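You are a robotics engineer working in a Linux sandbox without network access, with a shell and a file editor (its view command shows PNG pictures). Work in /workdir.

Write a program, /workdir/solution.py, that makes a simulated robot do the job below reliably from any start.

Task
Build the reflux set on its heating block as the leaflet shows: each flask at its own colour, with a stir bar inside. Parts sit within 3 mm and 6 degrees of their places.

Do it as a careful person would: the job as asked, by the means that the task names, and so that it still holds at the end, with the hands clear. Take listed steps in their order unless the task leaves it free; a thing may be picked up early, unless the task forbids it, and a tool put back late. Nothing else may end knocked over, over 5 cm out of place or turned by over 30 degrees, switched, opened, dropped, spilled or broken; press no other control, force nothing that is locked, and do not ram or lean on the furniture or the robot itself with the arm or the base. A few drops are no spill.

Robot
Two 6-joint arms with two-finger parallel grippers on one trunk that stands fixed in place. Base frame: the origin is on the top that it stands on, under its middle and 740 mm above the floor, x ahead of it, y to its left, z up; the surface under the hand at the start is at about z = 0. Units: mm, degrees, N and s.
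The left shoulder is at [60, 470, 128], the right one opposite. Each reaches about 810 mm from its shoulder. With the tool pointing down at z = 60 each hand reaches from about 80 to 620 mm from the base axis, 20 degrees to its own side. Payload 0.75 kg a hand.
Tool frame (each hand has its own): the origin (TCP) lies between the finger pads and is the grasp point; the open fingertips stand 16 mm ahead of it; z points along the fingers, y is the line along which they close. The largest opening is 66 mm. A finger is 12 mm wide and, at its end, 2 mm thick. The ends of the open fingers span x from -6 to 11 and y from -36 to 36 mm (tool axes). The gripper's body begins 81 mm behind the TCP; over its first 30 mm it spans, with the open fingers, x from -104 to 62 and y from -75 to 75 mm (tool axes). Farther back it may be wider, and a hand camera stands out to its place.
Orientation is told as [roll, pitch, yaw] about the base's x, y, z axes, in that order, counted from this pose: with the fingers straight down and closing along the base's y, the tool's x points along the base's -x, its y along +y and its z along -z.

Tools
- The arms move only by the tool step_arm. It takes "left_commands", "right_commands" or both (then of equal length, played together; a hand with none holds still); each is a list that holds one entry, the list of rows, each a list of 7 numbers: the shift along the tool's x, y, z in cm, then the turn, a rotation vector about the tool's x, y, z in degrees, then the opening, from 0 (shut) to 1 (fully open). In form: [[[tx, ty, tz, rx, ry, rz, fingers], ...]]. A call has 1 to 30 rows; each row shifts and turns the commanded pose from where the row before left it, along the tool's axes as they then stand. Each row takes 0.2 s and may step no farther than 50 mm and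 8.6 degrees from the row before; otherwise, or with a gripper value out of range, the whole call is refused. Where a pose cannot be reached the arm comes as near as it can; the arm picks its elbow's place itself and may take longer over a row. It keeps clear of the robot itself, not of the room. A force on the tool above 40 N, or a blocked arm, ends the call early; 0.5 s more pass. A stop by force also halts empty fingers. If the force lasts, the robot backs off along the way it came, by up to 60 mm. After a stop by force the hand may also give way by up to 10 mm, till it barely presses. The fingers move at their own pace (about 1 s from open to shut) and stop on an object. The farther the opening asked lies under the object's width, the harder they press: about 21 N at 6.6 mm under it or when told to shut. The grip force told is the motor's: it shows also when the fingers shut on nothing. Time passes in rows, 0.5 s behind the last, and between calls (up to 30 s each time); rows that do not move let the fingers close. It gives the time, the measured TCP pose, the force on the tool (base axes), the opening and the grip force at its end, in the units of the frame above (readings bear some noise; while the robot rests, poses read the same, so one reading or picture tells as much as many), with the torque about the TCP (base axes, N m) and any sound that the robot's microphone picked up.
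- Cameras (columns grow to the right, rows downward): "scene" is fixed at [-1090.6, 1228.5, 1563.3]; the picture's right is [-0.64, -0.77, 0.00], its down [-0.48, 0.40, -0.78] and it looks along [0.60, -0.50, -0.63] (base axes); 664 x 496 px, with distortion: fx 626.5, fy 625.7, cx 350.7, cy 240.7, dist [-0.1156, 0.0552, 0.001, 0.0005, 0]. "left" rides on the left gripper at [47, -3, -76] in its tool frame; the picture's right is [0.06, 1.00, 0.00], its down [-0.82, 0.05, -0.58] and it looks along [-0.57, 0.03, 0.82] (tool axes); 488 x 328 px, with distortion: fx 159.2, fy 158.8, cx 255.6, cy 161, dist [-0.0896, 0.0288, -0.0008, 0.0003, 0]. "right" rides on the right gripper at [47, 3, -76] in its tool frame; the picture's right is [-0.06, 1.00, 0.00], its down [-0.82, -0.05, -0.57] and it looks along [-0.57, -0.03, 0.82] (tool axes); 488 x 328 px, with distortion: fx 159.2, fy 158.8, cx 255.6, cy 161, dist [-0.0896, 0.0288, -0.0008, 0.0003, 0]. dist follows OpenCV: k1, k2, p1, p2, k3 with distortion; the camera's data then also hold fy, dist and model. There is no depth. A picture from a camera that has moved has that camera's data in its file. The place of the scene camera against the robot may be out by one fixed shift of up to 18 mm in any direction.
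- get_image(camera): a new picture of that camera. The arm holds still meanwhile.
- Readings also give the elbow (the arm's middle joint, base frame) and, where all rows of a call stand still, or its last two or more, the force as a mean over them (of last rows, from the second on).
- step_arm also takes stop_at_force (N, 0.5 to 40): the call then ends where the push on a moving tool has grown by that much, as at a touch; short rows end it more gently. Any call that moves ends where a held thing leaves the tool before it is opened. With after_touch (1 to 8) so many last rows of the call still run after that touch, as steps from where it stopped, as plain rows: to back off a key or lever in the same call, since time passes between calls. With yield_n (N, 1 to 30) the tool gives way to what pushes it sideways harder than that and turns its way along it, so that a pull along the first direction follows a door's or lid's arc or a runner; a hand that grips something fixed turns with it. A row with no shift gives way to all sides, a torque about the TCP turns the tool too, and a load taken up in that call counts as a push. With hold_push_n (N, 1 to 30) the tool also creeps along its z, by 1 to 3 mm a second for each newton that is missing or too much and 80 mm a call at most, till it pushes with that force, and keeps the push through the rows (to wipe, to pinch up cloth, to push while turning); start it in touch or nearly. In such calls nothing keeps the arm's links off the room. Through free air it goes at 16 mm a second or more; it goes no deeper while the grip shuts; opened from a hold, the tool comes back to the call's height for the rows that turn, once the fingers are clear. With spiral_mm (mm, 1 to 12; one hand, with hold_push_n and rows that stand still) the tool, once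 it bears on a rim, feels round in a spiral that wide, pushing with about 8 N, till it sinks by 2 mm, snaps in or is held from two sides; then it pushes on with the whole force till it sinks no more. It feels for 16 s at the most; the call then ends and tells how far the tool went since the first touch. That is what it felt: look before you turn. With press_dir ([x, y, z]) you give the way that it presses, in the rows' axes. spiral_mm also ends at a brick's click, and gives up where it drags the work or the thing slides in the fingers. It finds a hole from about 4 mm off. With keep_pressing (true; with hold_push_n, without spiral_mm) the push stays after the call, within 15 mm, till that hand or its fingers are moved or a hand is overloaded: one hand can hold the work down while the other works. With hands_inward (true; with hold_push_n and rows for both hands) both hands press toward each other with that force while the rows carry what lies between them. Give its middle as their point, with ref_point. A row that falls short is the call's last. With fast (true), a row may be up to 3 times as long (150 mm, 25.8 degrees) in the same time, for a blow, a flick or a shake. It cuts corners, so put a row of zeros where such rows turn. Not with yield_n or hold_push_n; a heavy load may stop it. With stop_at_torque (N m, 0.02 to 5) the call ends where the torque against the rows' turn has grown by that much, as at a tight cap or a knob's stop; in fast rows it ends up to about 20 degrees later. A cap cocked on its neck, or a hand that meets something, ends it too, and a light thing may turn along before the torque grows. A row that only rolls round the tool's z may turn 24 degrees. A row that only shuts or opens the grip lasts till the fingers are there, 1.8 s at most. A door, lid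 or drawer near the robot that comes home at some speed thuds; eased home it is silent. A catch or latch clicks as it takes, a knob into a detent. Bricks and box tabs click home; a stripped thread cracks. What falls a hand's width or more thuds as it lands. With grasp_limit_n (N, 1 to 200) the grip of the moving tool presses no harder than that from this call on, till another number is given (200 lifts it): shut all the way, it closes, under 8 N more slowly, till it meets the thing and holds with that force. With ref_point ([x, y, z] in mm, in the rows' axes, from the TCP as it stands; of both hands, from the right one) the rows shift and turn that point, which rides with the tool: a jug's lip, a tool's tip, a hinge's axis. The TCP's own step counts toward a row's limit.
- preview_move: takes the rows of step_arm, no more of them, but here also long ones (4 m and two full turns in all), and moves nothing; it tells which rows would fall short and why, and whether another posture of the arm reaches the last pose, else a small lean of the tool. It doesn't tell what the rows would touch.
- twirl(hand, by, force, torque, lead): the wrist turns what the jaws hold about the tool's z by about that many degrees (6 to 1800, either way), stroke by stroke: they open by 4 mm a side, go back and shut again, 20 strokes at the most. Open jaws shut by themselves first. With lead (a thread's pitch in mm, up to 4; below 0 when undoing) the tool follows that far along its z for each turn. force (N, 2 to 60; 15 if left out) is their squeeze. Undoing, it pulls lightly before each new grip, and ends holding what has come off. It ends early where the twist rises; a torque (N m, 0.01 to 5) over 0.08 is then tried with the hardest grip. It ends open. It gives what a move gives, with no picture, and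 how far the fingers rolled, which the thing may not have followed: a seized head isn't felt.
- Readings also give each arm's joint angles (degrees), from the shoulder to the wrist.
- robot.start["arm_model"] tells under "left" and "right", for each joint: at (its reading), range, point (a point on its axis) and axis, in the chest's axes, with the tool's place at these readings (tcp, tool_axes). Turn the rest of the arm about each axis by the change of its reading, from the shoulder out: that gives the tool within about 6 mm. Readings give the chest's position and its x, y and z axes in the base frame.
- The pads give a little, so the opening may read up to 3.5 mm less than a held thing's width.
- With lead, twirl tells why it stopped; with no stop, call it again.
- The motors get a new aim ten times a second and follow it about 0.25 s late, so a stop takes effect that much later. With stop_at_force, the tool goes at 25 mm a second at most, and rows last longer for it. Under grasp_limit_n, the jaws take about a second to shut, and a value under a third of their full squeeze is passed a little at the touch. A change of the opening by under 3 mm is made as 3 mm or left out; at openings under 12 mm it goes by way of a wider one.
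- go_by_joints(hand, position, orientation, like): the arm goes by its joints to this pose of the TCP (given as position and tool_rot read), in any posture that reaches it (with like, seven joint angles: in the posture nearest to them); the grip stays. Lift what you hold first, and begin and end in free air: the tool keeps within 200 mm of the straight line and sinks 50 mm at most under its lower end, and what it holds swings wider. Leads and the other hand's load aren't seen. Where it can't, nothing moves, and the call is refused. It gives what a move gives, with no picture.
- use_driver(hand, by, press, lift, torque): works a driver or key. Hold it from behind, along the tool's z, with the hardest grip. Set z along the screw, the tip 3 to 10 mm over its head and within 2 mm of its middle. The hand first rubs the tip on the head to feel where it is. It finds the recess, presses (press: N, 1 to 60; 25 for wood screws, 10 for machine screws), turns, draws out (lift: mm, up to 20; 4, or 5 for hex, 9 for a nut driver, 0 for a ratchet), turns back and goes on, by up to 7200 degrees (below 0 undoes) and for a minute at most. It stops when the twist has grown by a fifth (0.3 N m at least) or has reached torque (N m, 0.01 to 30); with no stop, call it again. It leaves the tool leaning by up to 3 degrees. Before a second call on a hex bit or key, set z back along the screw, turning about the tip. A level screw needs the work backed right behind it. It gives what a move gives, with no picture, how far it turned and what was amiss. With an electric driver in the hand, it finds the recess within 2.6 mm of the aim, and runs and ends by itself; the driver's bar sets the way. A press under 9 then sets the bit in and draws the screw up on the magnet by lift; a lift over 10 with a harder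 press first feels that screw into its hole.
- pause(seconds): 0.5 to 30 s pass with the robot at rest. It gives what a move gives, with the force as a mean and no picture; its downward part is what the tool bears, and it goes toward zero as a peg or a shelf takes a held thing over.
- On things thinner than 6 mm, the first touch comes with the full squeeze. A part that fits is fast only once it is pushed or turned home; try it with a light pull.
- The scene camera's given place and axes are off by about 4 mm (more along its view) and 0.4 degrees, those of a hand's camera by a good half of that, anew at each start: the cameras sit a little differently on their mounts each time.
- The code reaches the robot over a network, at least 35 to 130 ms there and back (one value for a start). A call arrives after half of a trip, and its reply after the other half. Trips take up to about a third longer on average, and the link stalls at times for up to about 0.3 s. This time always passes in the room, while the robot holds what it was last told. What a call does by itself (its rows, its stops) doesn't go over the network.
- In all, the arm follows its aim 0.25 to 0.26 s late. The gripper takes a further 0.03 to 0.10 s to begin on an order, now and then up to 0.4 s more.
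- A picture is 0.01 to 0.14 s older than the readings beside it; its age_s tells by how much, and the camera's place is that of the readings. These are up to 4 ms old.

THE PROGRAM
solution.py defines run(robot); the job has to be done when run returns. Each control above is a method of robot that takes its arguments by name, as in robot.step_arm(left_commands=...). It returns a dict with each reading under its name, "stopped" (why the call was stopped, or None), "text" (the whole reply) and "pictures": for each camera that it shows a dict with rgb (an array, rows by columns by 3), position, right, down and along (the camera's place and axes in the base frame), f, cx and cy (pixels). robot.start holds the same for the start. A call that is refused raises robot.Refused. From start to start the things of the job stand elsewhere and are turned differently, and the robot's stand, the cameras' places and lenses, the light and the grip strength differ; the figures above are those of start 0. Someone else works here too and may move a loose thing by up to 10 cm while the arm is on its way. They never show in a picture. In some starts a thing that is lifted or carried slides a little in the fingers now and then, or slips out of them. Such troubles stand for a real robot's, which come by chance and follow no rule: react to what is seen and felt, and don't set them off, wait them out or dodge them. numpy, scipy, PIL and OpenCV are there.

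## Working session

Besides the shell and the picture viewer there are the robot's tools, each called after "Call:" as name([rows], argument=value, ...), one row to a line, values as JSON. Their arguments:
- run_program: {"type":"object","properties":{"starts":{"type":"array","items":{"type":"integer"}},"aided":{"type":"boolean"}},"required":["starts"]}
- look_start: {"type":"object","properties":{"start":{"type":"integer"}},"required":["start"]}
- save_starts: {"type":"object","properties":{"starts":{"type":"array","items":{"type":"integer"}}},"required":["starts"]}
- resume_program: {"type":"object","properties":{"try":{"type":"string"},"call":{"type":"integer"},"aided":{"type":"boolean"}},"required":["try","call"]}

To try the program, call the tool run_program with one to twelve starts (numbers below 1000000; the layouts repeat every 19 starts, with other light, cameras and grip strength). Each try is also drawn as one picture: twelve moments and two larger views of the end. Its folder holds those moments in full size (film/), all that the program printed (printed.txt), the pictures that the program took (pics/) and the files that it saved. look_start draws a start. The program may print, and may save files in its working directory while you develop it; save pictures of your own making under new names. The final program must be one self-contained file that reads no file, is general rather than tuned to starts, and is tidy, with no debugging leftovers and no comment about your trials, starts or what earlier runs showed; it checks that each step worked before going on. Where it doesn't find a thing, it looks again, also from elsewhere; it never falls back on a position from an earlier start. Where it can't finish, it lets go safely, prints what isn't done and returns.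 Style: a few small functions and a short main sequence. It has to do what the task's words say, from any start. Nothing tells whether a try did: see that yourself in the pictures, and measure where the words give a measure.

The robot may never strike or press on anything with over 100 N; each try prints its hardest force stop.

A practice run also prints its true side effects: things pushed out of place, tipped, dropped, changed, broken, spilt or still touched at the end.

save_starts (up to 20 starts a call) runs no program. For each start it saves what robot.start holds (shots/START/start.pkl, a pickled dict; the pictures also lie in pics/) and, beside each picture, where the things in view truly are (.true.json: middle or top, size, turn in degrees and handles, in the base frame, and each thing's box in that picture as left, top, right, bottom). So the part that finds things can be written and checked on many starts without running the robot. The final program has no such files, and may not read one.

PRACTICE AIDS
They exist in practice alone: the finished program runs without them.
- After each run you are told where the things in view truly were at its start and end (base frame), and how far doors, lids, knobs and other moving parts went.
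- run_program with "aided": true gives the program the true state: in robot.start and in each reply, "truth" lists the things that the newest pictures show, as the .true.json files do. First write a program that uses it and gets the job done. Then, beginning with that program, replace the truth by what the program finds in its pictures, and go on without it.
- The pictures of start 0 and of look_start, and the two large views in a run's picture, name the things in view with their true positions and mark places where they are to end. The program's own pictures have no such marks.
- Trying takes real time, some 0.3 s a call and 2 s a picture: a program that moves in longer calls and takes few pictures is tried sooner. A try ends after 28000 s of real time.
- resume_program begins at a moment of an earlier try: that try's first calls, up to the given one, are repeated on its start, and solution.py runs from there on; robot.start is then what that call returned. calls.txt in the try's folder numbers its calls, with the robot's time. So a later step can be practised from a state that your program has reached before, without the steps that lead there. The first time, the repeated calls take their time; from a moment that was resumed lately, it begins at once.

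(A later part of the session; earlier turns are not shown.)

```bash
cd /workdir; cat src/a_core.py src/b_arm.py src/c_view.py
```

```text
"""Builds the reflux set on its heating block, using the two hand cameras.

Lengths are in mm and angles in degrees. A pose is a 4 x 4 matrix; most functions also take stacks of them.
"""
from collections import Counter, namedtuple
from contextlib import suppress
from copy import copy
from itertools import product

import cv2
import numpy as np
from numpy.linalg import inv, norm
from scipy.ndimage import maximum_filter
from scipy.spatial.transform import Rotation

X, Y, Z = np.eye(3)
def trace(*a): pass  #D
LOG = dict(views=[], moves=[], notes=[])  #D


class Failed(Exception):
    """A step did not work; the text says what went wrong."""


# ---------------------------------------------------------------- poses

def pose(place=(0, 0, 0), turn=(0, 0, 0)):
    place, turn = np.broadcast_arrays(np.array(place, float), np.array(turn, float))
    out = np.tile(np.eye(4), (*place.shape[:-1], 1, 1))
    out[..., :3, :3] = Rotation.from_rotvec(np.radians(turn).reshape(-1, 3)).as_matrix().reshape(*place.shape, 3)
    out[..., :3, 3] = place
    return out


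def shift(axis, length):
    return pose(np.multiply.outer(length, axis))


def spin(axis, angle):
    return pose(turn=np.multiply.outer(angle, axis))


def carry(frame, points):
    return points @ frame[..., :3, :3].swapaxes(-1, -2) + frame[..., None, :3, 3]


def at(frame, point):
    return frame[..., :3, :3] @ point + frame[..., :3, 3]


def turn_of(frame):
    return Rotation.from_matrix(frame[:3, :3]).as_rotvec(degrees=True)


def unit(vectors):
    return vectors / (norm(vectors, axis=-1, keepdims=True) + 1e-9)


def tilt_of(frame):
    return np.degrees(np.arccos(np.clip(frame[..., 2, 2], -1, 1)))


def slant_of(frame):
    """The angle between a pose's z axis and the vertical, whichever end is up."""
    return 90 - np.abs(90 - tilt_of(frame))


# ---------------------------------------------------------------- kinematics

DOWN = spin(Y, 180)
UPPER_ARM, FOREARM = np.hypot(60, 300), 300
TOOL = pose((199.5, 0, 0), (0, 90, 0))
JOINT_LOW, JOINT_HIGH = np.array([[-170, -98, 20, -165, 16, -169], [170, 66, 150, 165, 121, 169]])


def leaning(heading, lean):
    """The fingers point down and lean toward the heading, with the camera on their underside."""
    return spin(Z, heading) @ spin(Y, -lean) @ DOWN


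def shoulder(side):
    return np.array([60, 470 * side, 127.9])


def links(side, joints):
    """Poses of the upper arm, the forearm and the tool."""
    q = np.moveaxis(joints, -1, 0)
    upper = pose(shoulder(side)) @ spin(Z, -side * q[0]) @ spin(Y, q[1])
    fore = upper @ pose((60, 0, 300)) @ spin(Y, q[2] - 90) @ spin(X, -side * q[3])
    return upper, fore, fore @ shift(X, FOREARM) @ spin(Y, q[4]) @ spin(X, -side * q[5]) @ TOOL


def solve(side, tool):
    """Joint angles for a tool pose, with the elbow up."""
    wrist = tool @ inv(TOOL)
    x, y, z = np.moveaxis(wrist[..., :3, 3] - shoulder(side), -1, 0)
    span = np.clip(np.sqrt(x * x + y * y + z * z), 10, UPPER_ARM + FOREARM - 0.01)
    heading, rise = np.degrees(np.arctan2(y, x)), np.degrees(np.arctan2(z, np.hypot(x, y)))
    upper = rise + np.degrees(np.arccos((span ** 2 + UPPER_ARM ** 2 - FOREARM ** 2) / (2 * span * UPPER_ARM)))
    fore = rise - np.degrees(np.arccos((span ** 2 + FOREARM ** 2 - UPPER_ARM ** 2) / (2 * span * FOREARM)))
    m = spin(Y, fore) @ spin(Z, -heading) @ wrist
    roll, bend, twist = np.degrees([np.arctan2(m[..., 1, 0], -m[..., 2, 0]), np.arccos(np.clip(m[..., 0, 0], -1, 1)),
                                    np.arctan2(m[..., 0, 1], m[..., 0, 2])])
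    lift = np.degrees(np.arctan2(300, 60)) - upper
    return np.stack([-side * heading, lift, 90 - lift - fore, -side * roll, bend, -side * twist], -1)


# ---------------------------------------------------------------- moving an arm

OPEN, SHUT = 66, 3.5
FRICTION = np.array([0.25, 0.58, 0.45, 0.14, 0.12, 0.28])  # how far each joint trails its aim while it turns
ARM_ERRORS = [0.5, 0.5, 0.5, 3, 2, 3] + [3, 3, 3, 0.15, 0.15, 0.15] + [5, 5, 1.5, 0.3, 0.3]  # usual sizes, see Arm.adopt


class Arm:
    """Keeps track of one arm's commanded and true joints and steers it through its friction."""

    def __init__(self, robot, name, side):
        self.robot, self.name, self.side = robot, name, side
        self.adopt(np.zeros(len(ARM_ERRORS)))
        self.sag, self.sense, self.bias = np.array([0, 1.0, 0.6, 0, 0, 0]), np.zeros(6), np.zeros(3)
        self.opening, self.load, self.hold, self.grip = OPEN, None, None, None  # grip: the load's pose in the tool frame
        self.read(robot.start)
        self.bias = robot.start["pictures"][name]["position"] - at(self.tool, (47, -2.8 * side, -75.7))
        place = np.add(robot.start[name + "_position"], 15 * Z)
        self.aim = solve(side, pose(place) @ DOWN)
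        self.read(robot.go_by_joints(hand=name, position=place.tolist(), orientation=[0, 0, 0]))

    def adopt(self, errors):
        """Takes on the errors of the joint readings, of the camera's place and of the arm's own place."""
        self.offset, self.mount = errors[:6], pose(errors[6:9], errors[9:12])
        self.base = pose(shoulder(self.side) + errors[12:15], (*errors[15:], 0)) @ pose(-shoulder(self.side))

    def links(self, joints):
        return [self.base @ link for link in links(self.side, joints)]

    def solve(self, tool):
        return solve(self.side, inv(self.base) @ tool)

    def read(self, reply):
        turn = Rotation.from_euler("xyz", reply[self.name + "_tool_rot"], degrees=True).as_rotvec(degrees=True)
        self.motors = solve(self.side, pose(reply[self.name + "_position"] + self.bias, turn) @ DOWN)
        self.gap = reply[self.name + "_finger_gap"]

    @property
    def joints(self):
        return self.motors + self.offset

    @property
    def tool(self):
        return self.links(self.joints)[2]

    def send(self, aims, rest=2):
        """Runs through commanded joint angles, one a row, and rests for some rows."""
        aims = [*aims, *rest * aims[-1:]]
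        for first in range(0, len(aims), 30):
            tools = links(self.side, np.array([self.aim, *aims[first:first + 30]]))[2]
            rows = [[*(step[:3, 3] / 10).round(6).tolist(), *turn_of(step).round(6).tolist(), float(self.opening / OPEN)]
                    for step in inv(tools[:-1]) @ tools[1:]]
            reply = self.robot.step_arm(**{self.name + "_commands": [rows]})
            self.read(reply)
            self.aim = aims[first + len(rows) - 1]
            if "measured one" in reply["text"] or np.abs(self.aim - self.motors)[:3].max() > 5:
                self.aim, self.sense = self.motors, np.zeros(6)
            if reply["stopped"]:
                raise Failed(f"the {self.name} arm was stopped: {reply['stopped']}")

    def lead(self, change):
        """How far the aim has to be ahead of each joint for a change of their angles."""
        self.sense = np.where(np.abs(change) > 0.04, np.sign(change), self.sense)
        return self.sense * FRICTION

    def follow(self, path, pace=40):
        """Moves through true joint angles, at most pace mm a row, and learns how far the joints sag."""
        aims, before = [self.aim], self.joints
        for start, goal in zip([before, *path], path):
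            aim = goal - self.offset + self.lead(goal - start) - self.sag
            tools = links(self.side, np.linspace(aims[-1], aim, 13))[2]
            longest = max(max(norm(step[:3, 3]), 5.5 * norm(turn_of(step))) for step in inv(tools[:-1]) @ tools[1:])
            aims += list(np.linspace(aims[-1], aim, int(12 * longest / pace) + 2)[1:])
        self.send(aims[1:])
        turned = (self.joints - before) * self.sense > 0.3
        self.sag += turned * np.repeat((0.7, 0.25), 3) * (self.joints - path[-1]).clip(-0.6, 0.6)

    def slide(self, tool, pace=15):
        """Moves the tool along a straight line."""
        way = inv(self.tool) @ tool
        shares = np.linspace(0, 1, int(norm(way[:3, 3]) / pace) + 2)[1:, None]
        self.follow(self.solve(self.tool @ pose(shares * way[:3, 3], shares * turn_of(way))), pace)

    def nudge(self, change):
        """Turns the joints a little farther than they are aimed."""
        aim = self.aim - self.sense * FRICTION + change
        self.send(list(np.linspace(self.aim, aim + self.lead(change), 3)[1:]))

    def close_in(self, tool, point, way, halts):
        """Brings a point of the hand along a way toward its place in a tool pose, halting so many mm short of it.

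        The wrist, which has the least friction, takes up the errors across the way.
        """
        for halt in halts:
            error = at(tool, point) - at(self.tool, point)
            wanted = 0.7 * error + (0.3 * error @ way - halt) * way
            moves = np.array([10 * (self.solve(shift(way, 1) @ self.tool) - self.joints),
                              (0, 0, 0, 1, 0, -np.cos(np.radians(self.joints[4]))), (0, 0, 0, 0, 1, 0)])
            slopes = 100 * (at(self.links(self.joints + moves / 100)[2], point) - at(self.tool, point))
            self.nudge(np.linalg.solve(slopes @ slopes.T + 0.2 * np.eye(3), slopes @ wanted) @ moves)
            trace("close", halt, at(self.tool, point) - at(tool, point) + halt * way)  #D

    def lower(self, depth, push):
        """Goes straight down by depth, or until what it touches holds it back by push mm, and stops pressing."""
        sent, lag = 0, 0
        while lag < push and sent < depth:
            step, before = min(push + 1.5 - lag, depth - sent, 8), self.tool
            self.nudge(self.solve(shift(Z, -step) @ before) - self.joints)
            short = step - (before - self.tool)[2, 3]
            sent, lag = sent + step, short + (lag if short > step / 2 else 0)
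            trace("lower", sent, at(self.tool, self.grip[:3, 3]))  #D
        self.sense = np.zeros(6)
        self.send([self.motors - self.sag], 1)

    def fingers(self, opening):
        self.opening = min(opening, OPEN)
        self.send([self.aim])

    def look(self):
        return View(self, self.robot.get_image(camera=self.name)["pictures"][self.name])


# ---------------------------------------------------------------- pictures and fitting shapes to them

FINGER = np.array([(10, 1, 10), (14, 30, -30), (28, 24, -50), (-5, 40, -62), (-50, 28, -78), (-30, 10, -44), (-3, 1, 15)])


class View:
    """A hand camera's picture, scaled so that its usual grey is (1, 1, 1), with the fingers masked."""

    def __init__(self, arm, picture):
        self.arm, self.motors = arm, arm.motors
        self.centre, self.focus = np.array([picture["cx"], picture["cy"]]) - 0.5, np.array([picture["f"], picture["fy"]])
        self.distortion = picture["dist"]
        axes = Rotation.from_matrix(np.transpose([picture[name] for name in ("right", "down", "along")]))
        self.on_tool = inv(links(arm.side, arm.motors)[2]) @ pose(picture["position"], axes.as_rotvec(degrees=True))
        self.correct()
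        rgb = cv2.GaussianBlur(np.float32(picture["rgb"]), (0, 0), 0.7) + 1
        self.clear = self.beside_fingers(rgb.max(2))
        free = rgb[self.clear > 0]
        self.rgb = rgb / (np.median(free / free.mean(1, keepdims=True), axis=0) * np.median(free.mean(1)))

    def beside_fingers(self, level):
        """A mask of what lies outside the fingers' outlines and the dark patches that join them."""
        outlines = np.zeros(level.shape, np.uint8)
        for side in (1, -1):
            cv2.fillPoly(outlines, [np.int32(self.from_hand().project((FINGER + self.arm.gap / 2 * Y) * (1, side, 1)))], 1)
        dark = cv2.morphologyEx(np.uint8(level < 0.36 * np.percentile(level, 80)), cv2.MORPH_OPEN, np.ones((5, 5)))
        patches = cv2.connectedComponents(dark | outlines)[1]
        return cv2.erode(np.uint8(~np.isin(patches, patches[outlines > 0])), np.ones((3, 3)))

    def correct(self):
        self.tool = self.arm.links(self.motors + self.arm.offset)[2]
        self.camera = self.tool @ self.arm.mount @ self.on_tool

    def moved(self, change):
        other = copy(self)
        other.camera = change @ self.camera
        return other

    def from_hand(self):
        """The same picture with the camera placed in the tool's frame, for what the hand holds."""
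        return self.moved(inv(self.tool))

    def project(self, points):
        local = (points - self.camera[:3, 3]) @ self.camera[:3, :3]
        x, y = np.moveaxis(local[..., :2] / np.maximum(local[..., 2:], 0.3 * norm(local, axis=-1, keepdims=True)), -1, 0)
        k1, k2, p1, p2, k3 = self.distortion
        r = x * x + y * y
        scale = 1 + r * (k1 + r * (k2 + r * k3)) + 2 * (p1 * y + p2 * x)
        pixels = np.stack([x * scale + p2 * r, y * scale + p1 * r], -1) * self.focus + self.centre
        return np.where(local[..., 2:] > 0.35 * norm(local, axis=-1, keepdims=True), pixels, -1000)

    def sample(self, pixels):
        """Colours at a grid of pixels, and whether the room is seen there."""
        pixels = np.float32(pixels)
        if not pixels.size:
            return np.ones((*pixels.shape[:2], 3)), np.zeros(pixels.shape[:2], bool)
        return (cv2.remap(self.rgb, pixels, None, cv2.INTER_LINEAR, borderMode=cv2.BORDER_REPLICATE),
                cv2.remap(self.clear, pixels, None, cv2.INTER_NEAREST) > 0)

    def hidden(self, points, solids, beyond=0.5):
        sights = unit(self.camera[:3, 3] - points)[:, None] * (beyond + np.linspace(0, 11, 16)[:, None] ** 2)
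        return distance(solids, points[:, None] + sights).min(1) < 0


def is_colour(tint):
    return np.abs(tint).max(1) > 0.5


def match(view, shape, frame, reach, solids=()):
    """Looks across each edge of the shape that no solid hides for the picture's edge, up to reach pixels away.

    An edge is a point, its direction, the way outward and a tint: how its inside differs in colour from its
    outside, or zero if that isn't known. Gives the points, the pixels found, the normals and weights.
    """
    points, along, outward, tint = shape.edges(at(inv(frame), view.camera[:3, 3]))
    pixels, ahead, beside = view.project(carry(frame, np.array([points, points + along / 9, points + outward / 9])))
    normals = unit(ahead - pixels)[:, ::-1] * (1, -1)
    normals *= np.where(((beside - pixels) * normals).sum(1, keepdims=True) < 0, -1, 1)
    steps = np.arange(-reach - 1, reach + 1.1, 0.5)
    colour, clear = view.sample(pixels[:, None] + normals[:, None] * steps[:, None])
    fall = (colour[:, :-2] - colour[:, 2:]) * (clear[:, :-2] & clear[:, 2:])[..., None]
    slope = np.where(tint.any(1)[:, None], np.einsum("nsc,nc->ns", fall, unit(tint)), norm(fall, axis=2))
    middle, steps = slope[:, 1:-1], steps[2:-2]
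    peaks = middle * ((middle >= slope[:, :-2]) & (middle >= slope[:, 2:]) & (slope[:, :-2] * slope[:, 2:] > 0))
    best, each = (np.sqrt(peaks.clip(0)) * np.exp(-0.5 * (steps / reach) ** 2)).argmax(1), np.arange(len(points))
    before, peak, after = (slope[each, best + k] for k in range(3))
    found = steps[best] + 0.25 * (before - after) / np.minimum(before - 2 * peak + after, -1e-6)
    weights = (peaks[each, best] / np.where(is_colour(tint), 0.05, 0.15)).clip(0, 1)
    seen = clear[:, np.abs(np.arange(clear.shape[1]) - clear.shape[1] // 2) <= 3].all(1)
    seen &= ~view.hidden(carry(frame, points), solids)
    weights[weights < 0.2] = 0
    return points[seen], (pixels + normals * found[:, None])[seen], normals[seen], weights[seen]


def misses(view, frame, matches):
    points, pixels, normals, _ = matches
    return ((view.project(carry(frame, points)) - pixels) * normals).sum(1)


def descend(errors, values, weights, slack, scale):
    """Robust least squares in which each value is expected to be zero within its slack."""
    for _ in range(3):
        now = errors(values)
        slopes = np.array([(errors(values + step) - now) / 0.01 for step in 0.01 * np.eye(len(values))])
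        weighted = slopes * weights / (1 + (now / scale) ** 2)
        information = weighted @ slopes.T + np.diag(1 / np.square(slack))
        values = values - np.linalg.solve(information, weighted @ now + values / np.square(slack))
    return values


def fit(shape, frame, views, slack, solids=(), axes=None, reaches=(5, 3, 2, 2)):
    """Moves a shape's pose until its edges lie on those of the views.

    slack says how far it may shift along and turn about the axes (by default the base's, through its middle).
    Gives the pose and the share of its edges that were found there.
    """
    axes = pose(at(frame, shape.middle)) if axes is None else axes
    values, solids = np.zeros(6), [solid for solid in solids if distance([solid], frame[:3, 3]) < 149]

    def placed(v):
        return axes @ pose(v[:3], v[3:]) @ inv(axes) @ frame

    for reach in reaches:
        found = [match(view, shape, placed(values), reach, solids) for view in views]
        weights = np.concatenate([m[3] for m in found])

        def errors(v):
            there = placed(v)
            return np.concatenate([misses(view, there, m) for view, m in zip(views, found)])

        values = descend(errors, values, weights, slack, reach / 4)
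    hits = (np.abs(errors(values)) < 0.8) & (weights > 0)
    LOG['share'] = hits.sum() / max(len(hits), min(20 * len(views), 40))  #D
    return placed(values), hits.sum() / max(len(hits), min(20 * len(views), 40))


# ---------------------------------------------------------------- the heating block

TINTS = {"red": (2, -1, -1), "blue": (-1, 0, 1), "green": (-1, 2, -1), "yellow": (1, 1, -2), "pink": (3, -3, 0),
         "bright": (0.1, 0.1, 0.1), "dark": (-0.1, -0.1, -0.1), "plain": (0, 0, 0), "": (0, 0, 0)}
BLOCK_TOP, WELL_FLOOR = 62, 46
WELLS = {"red": 68, "blue": 0, "green": -68}
PROBE_HOLE = -120


class Block:
    """The block's edges. Its origin is on the table under the middle well; x points away from the labels."""

    middle = np.array([0, 0, BLOCK_TOP])

    def __init__(self):
        self.rows = []
        angles = np.radians(np.arange(0, 360, 15))
        for colour, y in WELLS.items():
            self.outline([(21.9 * np.cos(a), y + 21.9 * np.sin(a), BLOCK_TOP) for a in angles])
            label = (-38.6, -15.85), (-26.3, -15.85), (-26.3, 15.85), (-38.6, 15.85)
            self.outline([(x, y + aside, BLOCK_TOP) for x, aside in label], colour, closed=False, pitch=3)
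        top, step = ((-1, -101.5), (1, -101.5), (1, 108.1), (-1, 108.1)), ((-1, -104), (-1, -137.2), (1, -137.2), (1, -104))
        self.outline([(37.85 * a, y, BLOCK_TOP) for a, y in top], closed=False)
        self.outline([(37.85 * a, y, 58) for a, y in step], closed=False)
        self.outline([(60 * a, y, 32.3) for a, y in ((-1, -147), (1, -147), (1, 123), (-1, 123))])
        for low, high in ((-101, -85), (-51, -17), (17, 51), (85, 108)):
            self.outline([(-37.85, high, BLOCK_TOP), (-37.85, low, BLOCK_TOP)], closed=False)
        self.rows = np.array(self.rows).swapaxes(0, 1)

    def outline(self, corners, tint="", closed=True, pitch=7):
        corners = np.array(corners + corners[:closed], float)
        for a, b in zip(corners, corners[1:]):
            count = int(norm(b - a) / pitch) + 1
            self.rows += [(a + (b - a) * (k + 0.5) / count, unit(b - a), np.cross(unit(b - a), Z), TINTS[tint])
                          for k in range(count)]

    def edges(self, eye):
        points = self.rows[0]
        on_the_way = points + (eye - points) * ((BLOCK_TOP - 4 - points[:, 2:]) / (eye[2] - points[:, 2:]))
        hidden = (points[:, 2] < 40) & (np.abs(on_the_way[:, :2] - (0, -14)) < (40, 125)).all(1)
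        return self.rows[:, ~hidden]


BLOCK = Block()
BLOCK_BULK = [((-60, -147, 0), (60, 123, 33)), ((-38, -138, 0), (38, 109, 62)), ((-12, -169, 0), (12, 145, 2)),
              ((-5, -162, 0), (5, 138, 6)), ((-76, -128, 0), (-60, -102, 30))]


def showing(rgb, look):
    """How strongly pixels show a look: a brightness, or a hue that is 0 for grey and for other hues."""
    level = rgb.mean(-1)
    if look in ("bright", "dark"):
        return np.log(level.clip(0.3, 2.2)) * (1 if look == "bright" else -1)
    r, g, b = np.moveaxis(rgb, -1, 0) / (level + 0.15)
    if look == "pink":
        return 2 * np.minimum(r + b - 2 * g, 2 * (r - g)).clip(0, 0.25) * (np.maximum(r, b) - g < 0.45)
    return {"red": r - np.maximum(g, b) - np.abs(g - b), "green": g - np.maximum(r, b), "blue": b - np.maximum(r, g),
            "yellow": np.minimum(r, g) - b}[look].clip(0, 0.5)


def find_block(view):
    """The block's pose as one view has it, or None: first by its three labels, then by its edges."""
    x, y = np.meshgrid(np.arange(60, 480, 2.0), np.arange(-200, 320, 2.0), indexing="ij")
    colour, clear = view.sample(view.project(np.stack([x, y, np.full_like(x, BLOCK_TOP - 2)], -1)))
    marks = {name: cv2.blur(np.float32(showing(colour, name).clip(0, 0.25) * clear), (13, 7)) for name in WELLS}
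    best = (0.06, None)
    for yaw in range(-30, 31, 2):
        steps = {name: np.int32(np.rint(-(spin(Z, yaw) @ [-33, well, 0, 0])[:2] / 2)) for name, well in WELLS.items()}
        score = np.min([np.roll(marks[name], steps[name], (0, 1)) for name in WELLS], axis=0)
        score = cv2.blur(score, (5, 3))
        if score.max() > best[0]:
            best = (score.max(), pose((x.flat[score.argmax()], y.flat[score.argmax()], 0), yaw * Z))
    if best[1] is None:
        return None
    frame, share = fit(BLOCK, best[1], [view], (20, 20, 15, 4, 4, 4), reaches=(7, 6, 4, 3, 2, 2))
    return frame if share > 0.55 else None


def calibrate(arms, sightings):
    """Finds the joint offsets and camera places with which all (view, pose) sightings show one upright block."""
    first = sightings[0][1]
    guess = pose(first[:3, 3] * (1, 1, 0), turn_of(first) * Z)
    slack = [50, 50, 10] + 2 * ARM_ERRORS
    views, values = [view for view, _ in sightings], np.zeros(len(slack))
    found = [match(view, BLOCK, frame, 2) for view, frame in sightings]

    def adopt(v):
        for arm, own in zip(arms, np.split(v[3:], 2)):
            arm.adopt(own)
        for view in views:
            view.correct()
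        return pose((v[0], v[1], 0)) @ guess @ spin(Z, v[2])

    def errors(v):
        block = adopt(v)
        return np.concatenate([misses(view, block, m) for view, m in zip(views, found)])

    for scale in (20, 3, 0.7, 0.4):
        values = descend(errors, values, np.concatenate([m[3] for m in found]) / 2, slack, scale)
        if scale < 1:
            found = [match(view, BLOCK, adopt(values), 2) for view in views]
    return adopt(values)
```

```bash
cd /workdir; cat src/d_parts.py src/e_plan.py src/f_find.py
```

```text
# ---------------------------------------------------------------- the parts

Stance = namedtuple("Stance", "tilt foot look z sure")
Hold = namedtuple("Hold", "cost width bite tool")


class Kind:
    """A kind of round part, with its z axis up as it stands when built in.

    profile: from the foot round the outside, as (z, radius, look of the stretch that begins there); a stretch
        whose look is "" gives no dependable edge
    bulk: drums (from z, to z, radius) that hold it
    stances: ways it can rest, the steadiest first, as (tilt, height of its foot, look and z of the spot that shows it,
        share of its edges that has to be found for it to count as seen)
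    holds: ways to grip it
    """

    def __init__(self, name, profile, bulk, stances, holds):
        self.name, self.bulk, self.stances = name, bulk, [Stance(*stance) for stance in stances]
        self.sure = min(stance.sure for stance in self.stances)
        self.holds = sorted(holds, key=lambda hold: hold.cost)
        self.width = self.holds[0].width
        self.balls = np.array([(0, 0, z, min(r, (high - low) / 2 + 3)) for low, high, r in bulk
                               for z in np.linspace(low + min(r, (high - low) / 2), high - min(r, (high - low) / 2), 4)])
        self.corners = np.array([row[:2] for row in profile], float)
        self.looks = [row[2] for row in profile[:-1]]
        self.length = self.corners[:, 0].max()
        self.middle = self.length / 2 * Z

    def radius(self, z):
        outside = self.corners[:self.corners[:, 0].argmax() + 1]
        return np.interp(z, outside[:, 0], outside[:, 1], left=0, right=0)

    def touching(self, tilt):
        """The pose in which it touches the table at a tilt, with its middle over the origin."""
        frame = spin(Y, tilt) @ pose(-self.middle)
        return shift(Z, -min(at(frame, (r, 0, z))[2] for z, r in self.corners)) @ frame

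    def edges(self, eye):
        """The outline and the rings that are seen from the eye."""
        rows, runs = [], unit(np.diff(self.corners, axis=0))
        far, bearing = np.hypot(eye[0], eye[1]) + 1e-6, np.arctan2(eye[1], eye[0])
        tints = np.array([TINTS[look] for look in self.looks], float)

        def add(z, r, angle, along, outward, tint):
            out = np.stack([np.cos(angle), np.sin(angle), 0 * angle], -1)
            along = np.cross(Z, out) if along is None else along[0] * Z + along[1] * out
            points = z[:, None] * Z + r[:, None] * out
            rows.append(np.array([points, along, outward[0] * Z + outward[1] * out, tint + 0 * out]))

        for k, (dz, dr) in enumerate(runs):
            count = int(norm(self.corners[k + 1] - self.corners[k]) / 2.5) + 1
            z, r = np.linspace(self.corners[k], self.corners[k + 1], 2 * count + 1)[1::2].T
            grazing = (r + dr * (eye[2] - z) / max(dz, 1e-6)) / far
            if self.looks[k] and dz > 0.1 and np.abs(grazing).max() < 0.95:
                for side in (1, -1):
                    add(z, r, bearing + side * np.arccos(grazing), (dz, dr), (-dr, dz), tints[k])
        for k in range(1, len(runs)):
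            z, r = self.corners[k]
            angle = bearing + np.linspace(0, 2 * np.pi, int(2 * r) + 4, endpoint=False)
            below, above = (dz * (far * np.cos(angle - bearing) - r) > dr * (eye[2] - z) for dz, dr in runs[k - 1:k + 1])
            marked = below & above & (tints[k - 1] != tints[k]).any()
            for seen, outward, tint in ((below & ~above & bool(self.looks[k - 1]), runs[k - 1], tints[k - 1]),
                                        (above & ~below & bool(self.looks[k]), -runs[k], tints[k]),
                                        (marked, runs[k - 1] + runs[k], tints[k - 1] - tints[k])):
                add(np.full(seen.sum(), z), np.full(seen.sum(), r), angle[seen], None, outward, tint)
        rows = np.concatenate(rows, axis=1)
        sight = rows[0][:, None] + unit(eye - rows[0])[:, None] * np.arange(2, 80, 2)[:, None]
        return rows[:, ~(norm(sight[..., :2], axis=-1) < self.radius(sight[..., 2]) - 0.3).any(1)]


def holds(z, width, bite, best, extra=0):
    """Grips across a part at a height z, so far ahead of the TCP, with the fingers leaning to its axis by about best."""
    return [Hold(extra + abs(lean - best) / 30 + flip / 120, width, bite,
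                 shift(Z, z) @ leaning(0, lean) @ spin(Z, flip) @ pose((-1, 0, -bite)))
            for lean in range(best % 10 + 20, 146, 10) for flip in (0, 180)]


def end_holds(z, width, radius):
    """Grips that close along a part's axis, about a height z and at a radius from the axis."""
    return [Hold(4, width, 12, shift(Z, z) @ leaning(0, 90) @ spin(Z, twist) @ pose((-1, 0, -12 - radius)))
            for twist in (90, 270)]


def flask(colour):
    return Kind(colour + " flask",
                [(0, 0, ""), (0, 17, ""), (5, 21, ""), (10, 21, ""), (20, 18.3, colour), (35.8, 12.7, "plain"),
                 (45.2, 9.3, "plain"), (66.5, 9.7, ""), (68, 10.6, "bright"), (68, 7.0, "dark"), (50, 6.3, "")],
                [(0, 24, 21), (24, 42, 16), (42, 68, 10)], [(0, 0, colour, 27, 0.45), (100.6, 21.9, colour, 27, 0.45)],
                holds(60, 19, 7, 40))


FLASKS = {colour: flask(colour) for colour in WELLS}
BAR = Kind("stir bar",
           [(0, 0, "plain"), (0.3, 1.55, "plain"), (1.2, 2.85, "plain"), (2.5, 3.7, "plain"), (4, 4, "plain"),
            (21, 4, "plain"), (22.5, 3.7, "plain"), (23.8, 2.85, "plain"), (24.7, 1.55, "plain"), (25, 0, "")],
           [(0, 25, 4)], [(90, 4, "bright", 12.5, 0.62), (0, 5.5, "socket", 19, 0.42)],
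           holds(17, 8, 12, 75) + holds(20, 8, 12, 65, 1.5) + end_holds(12.5, 25, 0))
THERMOMETER = Kind("thermometer",
                   [(0, 0, "plain"), (0, 1.3, "plain"), (25, 1.4, "yellow"), (25.2, 6.8, "yellow"), (49.6, 7, "yellow"),
                    (49.7, 13.6, "yellow"), (61, 14, "yellow"), (61, 12, "plain"), (61, 0, "")],
                   [(0, 25, 2), (25, 50, 7), (50, 61, 14)],
                   [(76, 1.5, "yellow", 46, 0.38), (0, 8.5, "yellow", 50, 0.38), (180, 61, "yellow", 48, 0.38)],
                   holds(55.5, 28, 6, 55) + holds(36, 14, 8, 90, 3) + end_holds(55.3, 11.4, 12.5))
CONDENSER = Kind("condenser",
                 [(0, 0, "plain"), (0, 6.3, "plain"), (20, 7.1, ""), (20.2, 10.7, "blue"), (27, 10.7, ""),
                  (28, 14, ""), (93, 14, ""), (98, 9.7, "plain"), (118.5, 9.8, ""), (120, 10.6, "bright"),
                  (120, 7.0, "dark"), (102, 6.3, "")],
                 [(0, 20, 7.5), (20, 98, 14), (98, 120, 10)], [(90, 14, "blue", 23.5, 0.38), (0, 10, "dark", 120, 0.38)],
                 holds(70, 28, 4, 45) + holds(50, 28, 4, 75, 3))
TUBE = Kind("guard tube",
            [(0, 0, "plain"), (0, 6.3, "plain"), (19, 7.1, ""), (21.7, 9.6, "pink"), (51.6, 9.6, ""),
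             (55, 11, ""), (61, 3.7, "plain"), (68, 3.7, "plain"), (68, 0, "")],
            [(0, 19, 7.5), (19, 60, 11), (60, 68, 4)],
            [(90, 11, "pink", 36, 0.34), (0, 0, "pink", 36, 0.3), (45, 4.5, "pink", 36, 0.38)],
            holds(40, 22, 7, 55) + holds(50, 22, 7, 55, 1.5))


class Part:
    def __init__(self, kind, frame, share=1):
        self.kind, self.frame, self.share, self.tries = kind, frame, share, []

    @property
    def middle(self):
        return self.frame[:3, 3] + self.frame[:3, 2] * self.kind.length / 2

    @property
    def stance(self):
        return min(self.kind.stances, key=lambda stance: abs(stance.tilt - tilt_of(self.frame)))

    def solids(self):
        return [drum(self.frame, *size) for size in self.kind.bulk]


def contrast(kind, frame, views, shifts, blur):
    """How well the views show the kind's edges at a pose, for each shift of it; blur is the leeway in mm."""
    total, count = np.zeros(len(shifts)), np.zeros(len(shifts))
    for view in views:
        points, along, outward, tint = kind.edges(at(inv(frame), view.camera[:3, 3]))[:, ::2]
        points, along, outward = carry(frame, points), along @ frame[:3, :3].T, outward @ frame[:3, :3].T
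        sight = points - view.camera[:3, 3]
        across = unit(np.cross(sight, along)) * np.maximum(blur, norm(sight, axis=1, keepdims=True) / 130)
        across *= np.where((across * outward).sum(1, keepdims=True) < 0, -1, 1)
        inner, clear = view.sample(view.project(shifts[:, None] + points - across))
        outer, also = view.sample(view.project(shifts[:, None] + points + across))
        fall = (inner - outer) / (inner + outer + 0.4).mean(2, keepdims=True)
        as_tinted = (fall * unit(tint)).sum(2) / np.where(is_colour(tint), 0.05, 0.15)
        strength = np.where(tint.any(1), as_tinted, norm(fall, axis=2) / 0.4)
        total += (np.tanh(strength) * (clear & also)).sum(1)
        count += (clear & also).sum(1)
    return total / (count + 15)


def likeliest(kind, frames, shifts, views, blur):
    """The poses, each with the best of the shifts, in order of how well the views show the kind there."""
    scores = np.array([contrast(kind, frame, views, shifts, blur) for frame in frames])
    return [pose(shifts[scores[k].argmax()]) @ frames[k] for k in np.argsort(-scores.max(1))]


def best_fit(kind, frames, views, *arguments):
    return max((fit(kind, frame, views, *arguments) for frame in frames), key=lambda pair: pair[1])


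def stance_slack(frame):
    """How far a resting part's pose may be from its stance."""
    slant = slant_of(frame)
    return (8, 8, 2, 0.7, 0.7, 0.1) if slant < 10 else (8, 8, 2, 1, 1, 8) if slant > 70 else (8, 8, 4, 6, 6, 8)


def lock_on(kind, stance, spot, views, solids, within):
    """The best fitting pose of a part that rests in a stance with its spot near a point, and the share of edges found."""
    step = max(2, within / 4)
    headings = np.arange(0, 1 if stance.tilt % 180 == 0 else 180 if kind is BAR else 360, 15)
    frames = shift(Z, stance.foot) @ spin(Z, headings) @ spin(Y, stance.tilt)
    frames = pose((spot - at(frames, stance.z * Z)) * (1, 1, 0)) @ frames
    offsets = np.arange(-within, within + 0.1, step)
    ranked = likeliest(kind, frames, combinations(offsets, offsets, [0]).T, views[:4], 0.8 * step)
    second = [frame for frame in ranked if frame[:2, 2] @ ranked[0][:2, 2] < -0.3] or frames
    return best_fit(kind, (ranked[0], second[0]), views, stance_slack(frames[0]), solids)


# ---------------------------------------------------------------- keeping clear of things

def box(frame, low, high):
    """A solid: the way into its own frame, its half sizes and the radius of its upright edges."""
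    return inv(frame @ pose(np.add(low, high) / 2)), np.subtract(high, low) / 2, 0


def drum(frame, low, high, radius):
    return inv(frame @ shift(Z, (low + high) / 2)), np.array([0, 0, (high - low) / 2]), radius


def distance(solids, points):
    """How far points are outside the nearest solid, up to 150 mm."""
    flat = np.float32(points).reshape(-1, 3)
    nearest = np.full(len(flat), 150, np.float32)
    for inward, half, radius in solids:
        x, y, z = np.abs(np.float32(inward[:3, :3]) @ flat.T + np.float32(inward[:3, 3:])) - np.float32(half)[:, None]
        around = np.sqrt(x.clip(0) ** 2 + y.clip(0) ** 2) + np.maximum(x, y).clip(None, 0) - radius
        nearest = np.minimum(nearest, np.sqrt(around.clip(0) ** 2 + z.clip(0) ** 2) + np.maximum(around, z).clip(None, 0))
    return nearest.reshape(np.shape(points)[:-1])


def hand_balls(opening):
    """The gripper as balls (x, y, z, radius) in the tool frame."""
    slices = [(14.5, -4.5, 6.5, 1.5), (8, -3.5, 7.5, 2.5), (0, -3, 8, 4), (-10, -4, 10, 6), (-22, -5, 11, 9),
              (-40, -8, 14, 13), (-62, -10, 14, 15)]
    fingers = [(x, side * (opening / 2 + r), z, r) for z, low, high, r in slices for x in np.linspace(low, high, 3)
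               for side in (1, -1)]
    rail = [(x, y, -87, 17) for x in (-10, 10) for y in range(-66, 67, 22)]
    body = [(-6, 0, z, 42) for z in (-125, -160, -200)]
    return np.array(fingers + rail + body + [(-55, 0, -118, 30), (-85, 0, -118, 30), (53, 0, -83, 14), (38, 0, -100, 18)])


ROBOT = [drum(np.eye(4), 0, 55, 62), drum(np.eye(4), 0, 125, 50), drum(pose(100 * Z, -22 * Y), 0, 700, 35),
         *(drum(pose(shoulder(side) * (1, 1, 0)), 0, high, r) for side in (1, -1) for high, r in ((20, 120), (190, 75)))]
APPROACH = 45
FOREARM_BALLS = np.array([(x, 0, 0, 40) for x in range(40, 301, 43)])


def arm_balls(arm, joints, opening=None):
    """Centres and radii of balls that cover the forearm and the hand: as it is, or empty with a given opening."""
    _, fore, tool = arm.links(joints)
    hand = hand_balls(arm.gap if opening is None else opening)
    if arm.load and opening is None:
        balls = arm.load.kind.balls
        hand = np.r_[hand, np.c_[carry(arm.grip, balls[:, :3]), balls[:, 3]]]
    centres = np.concatenate([carry(tool, hand[:, :3]), carry(fore, FOREARM_BALLS[:, :3])], -2)
    return centres, np.r_[hand[:, 3], FOREARM_BALLS[:, 3]]


def arm_solids(arm, tool):
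    """Solids round the fingers, the hand and the forearm at a tool pose."""
    fore = arm.links(arm.solve(tool))[1]
    return [box(tool, (-12, -45, -75), (16, 45, 16)), box(tool, (-115, -85, -240), (68, 85, -70)),
            drum(fore @ spin(Y, 90), 0, 340, 45)]


def room(arm, joints, solids, opening=None):
    """The gap between the arm and the solids or the table in each posture; fingertips may go down to the table."""
    gaps = np.full(joints.shape[:-1], -99.0)
    valid = ((joints > JOINT_LOW - 3) & (joints < JOINT_HIGH + 3)).all(-1)
    if valid.any():
        centres, radii = arm_balls(arm, joints[valid], opening)
        gaps[valid] = (np.minimum(distance(solids, centres), centres[..., 2] + 10 * (radii < 8)) - radii).min(-1)
    return gaps


def strain(joints):
    """A cost that grows as joints near the ends of their ranges."""
    margin = np.minimum(joints - JOINT_LOW, JOINT_HIGH - joints)
    return ((1 - margin / 15).clip(0) ** 2).sum(-1) + 99 * (margin < 0).any(-1)


def effort(start, goal):
    return norm((goal - start) * (1, 1, 0.8, 0.5, 0.5, 0.35), axis=-1)


def ways_out(arm, joints):
    """No waypoint, or one that is raised and drawn back from a posture."""
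    tool = arm.links(joints)[2]
    inward = unit((shoulder(arm.side) - tool[:3, 3]) * (1, 1, 0))
    outs = arm.solve(np.array([pose(up * Z + pull * inward) @ tool @ shift(Z, -back) for up, pull, back in
                               ((40, 0, 0), (90, 0, 0), (30, 0, 50), (100, 40, 60), (170, 30, 0), (220, 100, 0))]))
    return [[]] + [[out] for out in outs if strain(out) < 50]


def ways_round(arm, goal):
    """No waypoint, or one high above the middle of the way, with the hand turned to any side."""
    place = (arm.tool + arm.links(goal)[2])[:3, 3] / 2
    turns = spin(Z, np.arange(0, 360, 30)) @ pose(turn=turn_of(arm.tool))
    overs = arm.solve(np.concatenate([pose((*place[:2], z)) @ turns for z in (190, 300)]))
    return [[], [parking(arm)]] + [[over] for over in overs if strain(over) < 50]


def travel(arm, goal, solids):
    """Goes to the joint angles by a short way that keeps high and well clear, and keeps a flask upright."""
    def roughness(a, b):
        key = (*a, *b)
        if key not in known:
            way = np.linspace(a, b, int(effort(a, b) / 1.2) + 3)
            away = np.array([effort(start, way), effort(way, goal)])
            wanted, gaps = np.minimum(25, (ends[:, None] + 1.2 * away).min(0)), room(arm, way, solids)
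            low = (np.minimum(85, 4 * away.min(0)) - room(arm, way, [])).clip(0).max()
            tilt = (tilt_of(arm.links(way)[2] @ arm.grip).max() - tilt_of(arm.tool @ arm.grip)).clip(0) if spills else 0
            barred = (gaps < np.minimum(wanted, 10) - 4).any() or tilt > 28
            known[key] = 1e4 * barred + 6 * (wanted - gaps).clip(0).max() + low + 2 * tilt
        return known[key]

    start, known, best = arm.joints, {}, (1e4, None)
    ends, spills = room(arm, np.array([start, goal]), solids), bool(arm.load) and arm.load.kind in FLASKS.values()
    paths = [np.array([start, *first, *between, *last, goal])
             for first, between, last in product(ways_out(arm, start), ways_round(arm, goal), ways_out(arm, goal))]
    for cost, path in sorted(((effort(p[:-1], p[1:]).sum() + 10 * len(p), p) for p in paths), key=lambda pair: pair[0]):
        for a, b in zip(path, path[1:]):
            cost += roughness(a, b) if cost < best[0] else 0
        best = min(best, (cost, path), key=lambda pair: pair[0])
    if best[1] is None:
        raise Failed(f"the {arm.name} arm has no clear way")
    for corner in best[1][1:]:
        arm.follow([corner])


def back_off(arm, solids):
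    """Draws the hand back or up, whichever leaves more room, unless it is in free air."""
    if room(arm, arm.joints[None], solids)[0] < 15:
        back = np.maximum(-arm.tool[:3, 2], (-1, -1, 0.1))
        tools = pose(np.multiply.outer(np.linspace(0.15, 1, 7), APPROACH * unit(np.array([back, back + Z, Z])))) @ arm.tool
        crowding = (15 - room(arm, arm.solve(tools), solids)).clip(0) ** 2
        arm.slide(tools[-1, (crowding.sum(0) * (1, 1.3, 1.3)).argmin()], 12)


def parking(arm):
    return arm.solve(pose((280, 470 * arm.side, 260)) @ leaning(0, 20))


def combinations(*axes):
    return np.array(list(product(*axes)), float).T


def viewpoint(arm, point, solids, earlier=(), ranges=(50, 85, 130), leans=(0, 18, 36), along=np.zeros(3)):
    """Joint angles for a near, clear look at a point: along a given line, or unlike the earlier views."""
    heading, lean, away = combinations(range(0, 360, 15), leans, ranges)
    tools = pose(point) @ leaning(heading, lean) @ pose(np.outer(away + 76, (0.2, 0, -1)) + (-47, 0, 76))
    joints, eyes = arm.solve(tools), at(tools, (47, 0, -76))
    sights = unit(eyes - point)
    cost = effort(arm.joints, joints) / 60 + strain(joints) + (away - ranges[0]) / 70 - 8 * np.abs(sights @ along)
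    cost += 2 * (distance(solids, point + sights[:, None] * np.arange(35, 130, 10)[:, None]).min(1) < 4)
    for view in earlier:
        apart = np.degrees(np.arccos((sights @ unit(view.camera[:3, 3] - point)).clip(-1, 1)))
        cost += 4 * (1 - apart / 45).clip(0) ** 2
    gaps = room(arm, joints, solids)
    cost += (25 - gaps).clip(0) / 10 + 99 * (gaps < 14)
    if cost.min() > 50:
        raise Failed(f"the {arm.name} hand cannot look there")
    return joints[cost.argmin()]


# ---------------------------------------------------------------- searching the table

CELL = 2.5
TABLE = (-90, -520), (660, 645)


def cells_of(low, high, z):
    x, y = np.meshgrid(np.arange(low[0], high[0], CELL), np.arange(low[1], high[1], CELL), indexing="ij")
    return np.stack([x, y, np.full_like(x, z)], -1)


def mosaic(views, cells, look):
    """A map of how strongly the views show a look at a grid of points; near and steep views count most."""
    total, weight = np.zeros(cells.shape[:2]), np.full(cells.shape[:2], 0.03)
    for view in views:
        eye = view.camera[:3, 3]
        near = np.ix_(np.abs(cells[:, 0, 0] - eye[0]) < 330, np.abs(cells[0, :, 1] - eye[1]) < 330)
        if cells[near].size:
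            colour, clear = view.sample(view.project(cells[near]))
            away = norm(eye - cells[near], axis=-1)
            share = clear * (eye[2] - cells[near][..., 2]).clip(0) / away * (100 / (away + 150)) ** 2
            total[near] += share * showing(colour, look)
            weight[near] += share
    return np.float32(total / weight)


def find_plate(name, views, height, half, holes, yaws, solids):
    """The pose of a bright rectangle with dark holes (y, radius) that lies level at a height, clear of the solids."""
    cells = cells_of(*TABLE, height)
    level, free = mosaic(views, cells, "bright"), distance(solids, cells - Z) > 10
    reach = CELL * (int(max(half) / CELL) + 8)
    around, best = cells_of((-reach, -reach), (reach + 1, reach + 1), 0), (0.1, None)
    for yaw in yaws:
        points = around @ spin(Z, yaw)[:3, :3]
        outside = (np.abs(points[..., :2]) - half).max(-1)
        dark = np.any([norm(points - y * Y, axis=-1) < r for y, r in holes], axis=0)
        bright, rim = (outside < 0) & ~dark, (outside > 0) & (outside < 10)
        kernels = [bright / bright.sum() - other / other.sum() for other in (rim, dark) if other.any()]
        scores = [cv2.filter2D(level, -1, kernel) for kernel in kernels]
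        score = np.min(scores, axis=0) * 0.5 + np.mean(scores, axis=0) * 0.5
        score = (score * free).ravel()
        if score.max() > best[0]:
            best = (score.max(), pose(cells.reshape(-1, 3)[score.argmax()] * (1, 1, 0), yaw * Z))
    if best[1] is None:
        raise Failed(f"the {name} was not found")
    return best[1]


def stand(frame, length, height):
    return [box(frame, (-half, -length / 2, 0), (half, length / 2, top)) for half, top in ((28, 4), (21, height))]


def find_fixtures(views, block):
    """Solids for the block, the leaflet and the stands, the stir bar stand's holes, and the condensers in their stand."""
    solids = ROBOT + [box(block, *corners) for corners in BLOCK_BULK]
    near_side = box(block, (-700, -900, 0), (70, 900, 50))
    leaflet = find_plate("leaflet", views, 9, (9, 210), [], range(-30, 31), solids + [near_side])
    solids.append(box(leaflet @ pose((-7, 0, 4), 29 * Y), (0, -214, -20), (150, 214, 300)))
    tubes = find_plate("guard tube stand", views, 34, (21, 94), [(-66, 7), (-22, 7), (22, 7)], range(0, 360, 2), solids)
    solids += stand(tubes, 188, 34)
    bars = find_plate("stir bar stand", views, 14, (20, 66), [(-40, 5), (0, 5), (40, 5)], range(0, 180, 2), solids)
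    solids += stand(bars, 132, 14)
    racked = search(CONDENSER, 3, views, solids, [], CONDENSER.stances[1:])
    if len(racked) < 2:
        raise Failed("the condenser stand was not found")
    one, other = max(product(*2 * [[part.middle * (1, 1, 0) for part in racked]]), key=lambda pair: norm(pair[0] - pair[1]))
    x, y, _ = one - other
    solids += stand(pose((one + other) / 2, np.degrees(np.arctan2(-x, y)) * Z), 287 - min(np.hypot(x, y), 110), 30)
    return solids, carry(bars, np.array([(0, y, 14) for y in (-40, 0, 40)])), racked


def best_views(views, point, solids, count=6):
    """The nearest views that show a point freely."""
    def cost(view):
        clear = view.sample(view.project(point + 12 * np.array([[X, -X, Y, -Y, Z, -Z]])))[1].mean()
        far = norm(view.camera[:3, 3] - point) + 600 * (1 - clear)
        return far if far > 500 else far + 500 * view.hidden(point[None], solids, 12)[0]
    costs = [cost(view) for view in views]
    return [views[k] for k in np.argsort(costs)[:count] if costs[k] < 500]


def spots(views, cells, look, size, solids):
    """(strength, point) for patches of about a size that show a look more than most of their surroundings."""
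    level = cv2.GaussianBlur(mosaic(views, cells, look), (0, 0), size / 4 / CELL)
    ring = at(spin(Z, np.arange(0, 360, 30)), (size * 0.7 + 10) / CELL * X)[:, :2]
    score = level - np.sort([np.roll(level, np.int32(np.rint(step)), (0, 1)) for step in ring], axis=0)[-4]
    peaks = (score == maximum_filter(score, 9)) & (score > 0.02) & (distance(solids, cells) > 2)
    return list(zip(score[peaks], cells[peaks]))


def is_plugged(views, socket):
    level = mosaic(views, cells_of(socket - 10, socket + 11, socket[2]), "bright")
    return np.median(level) - level[3:6, 3:6].mean() < 0.42


def is_buried(part, solids):
    balls = part.kind.balls
    return (distance(solids, carry(part.frame, balls[:, :3])) < balls[:, 3] / 4 - 1).any()


def search(kind, count, views, solids, sockets, stances=None):
    """Up to count parts of a kind that the views show on the table, clear of the solids, the surest first."""
    leads, found = [], []
    for stance in stances or kind.stances:
        if stance.look == "socket":
            seen = [(0, socket) for socket in sockets if is_plugged(views, socket)]
        else:
            cells = cells_of(*TABLE, stance.foot + stance.z * np.cos(np.radians(stance.tilt)))
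            seen = spots(views, cells, stance.look, 10 if stance.look == "dark" else kind.width, solids)
        seen = sorted(seen, key=lambda pair: -pair[0])[:count + (11 if stance.tilt == 0 else 5)]
        leads += [(rank, stance, spot) for rank, (_, spot) in enumerate(seen)]
    for rank, stance, spot in sorted(leads, key=lambda lead: lead[0]):
        if rank >= count and sum(part.share > 1.2 * part.stance.sure for part in found) >= count:
            break
        near = best_views(views, spot, solids)
        if len(near) > 1:
            part = Part(kind, *lock_on(kind, stance, spot, near, solids, 4 + kind.radius(stance.z)))
            rivals = [other for other in found if distance(other.solids(), part.middle) < 2]
            needed = max([stance.sure] + [other.share for other in rivals])
            if part.share > needed and not (stance.tilt and is_buried(part, solids)):
                found = [other for other in found if other not in rivals] + [part]
    return sorted(found, key=lambda part: part.stance.sure - part.share)[:count]
```

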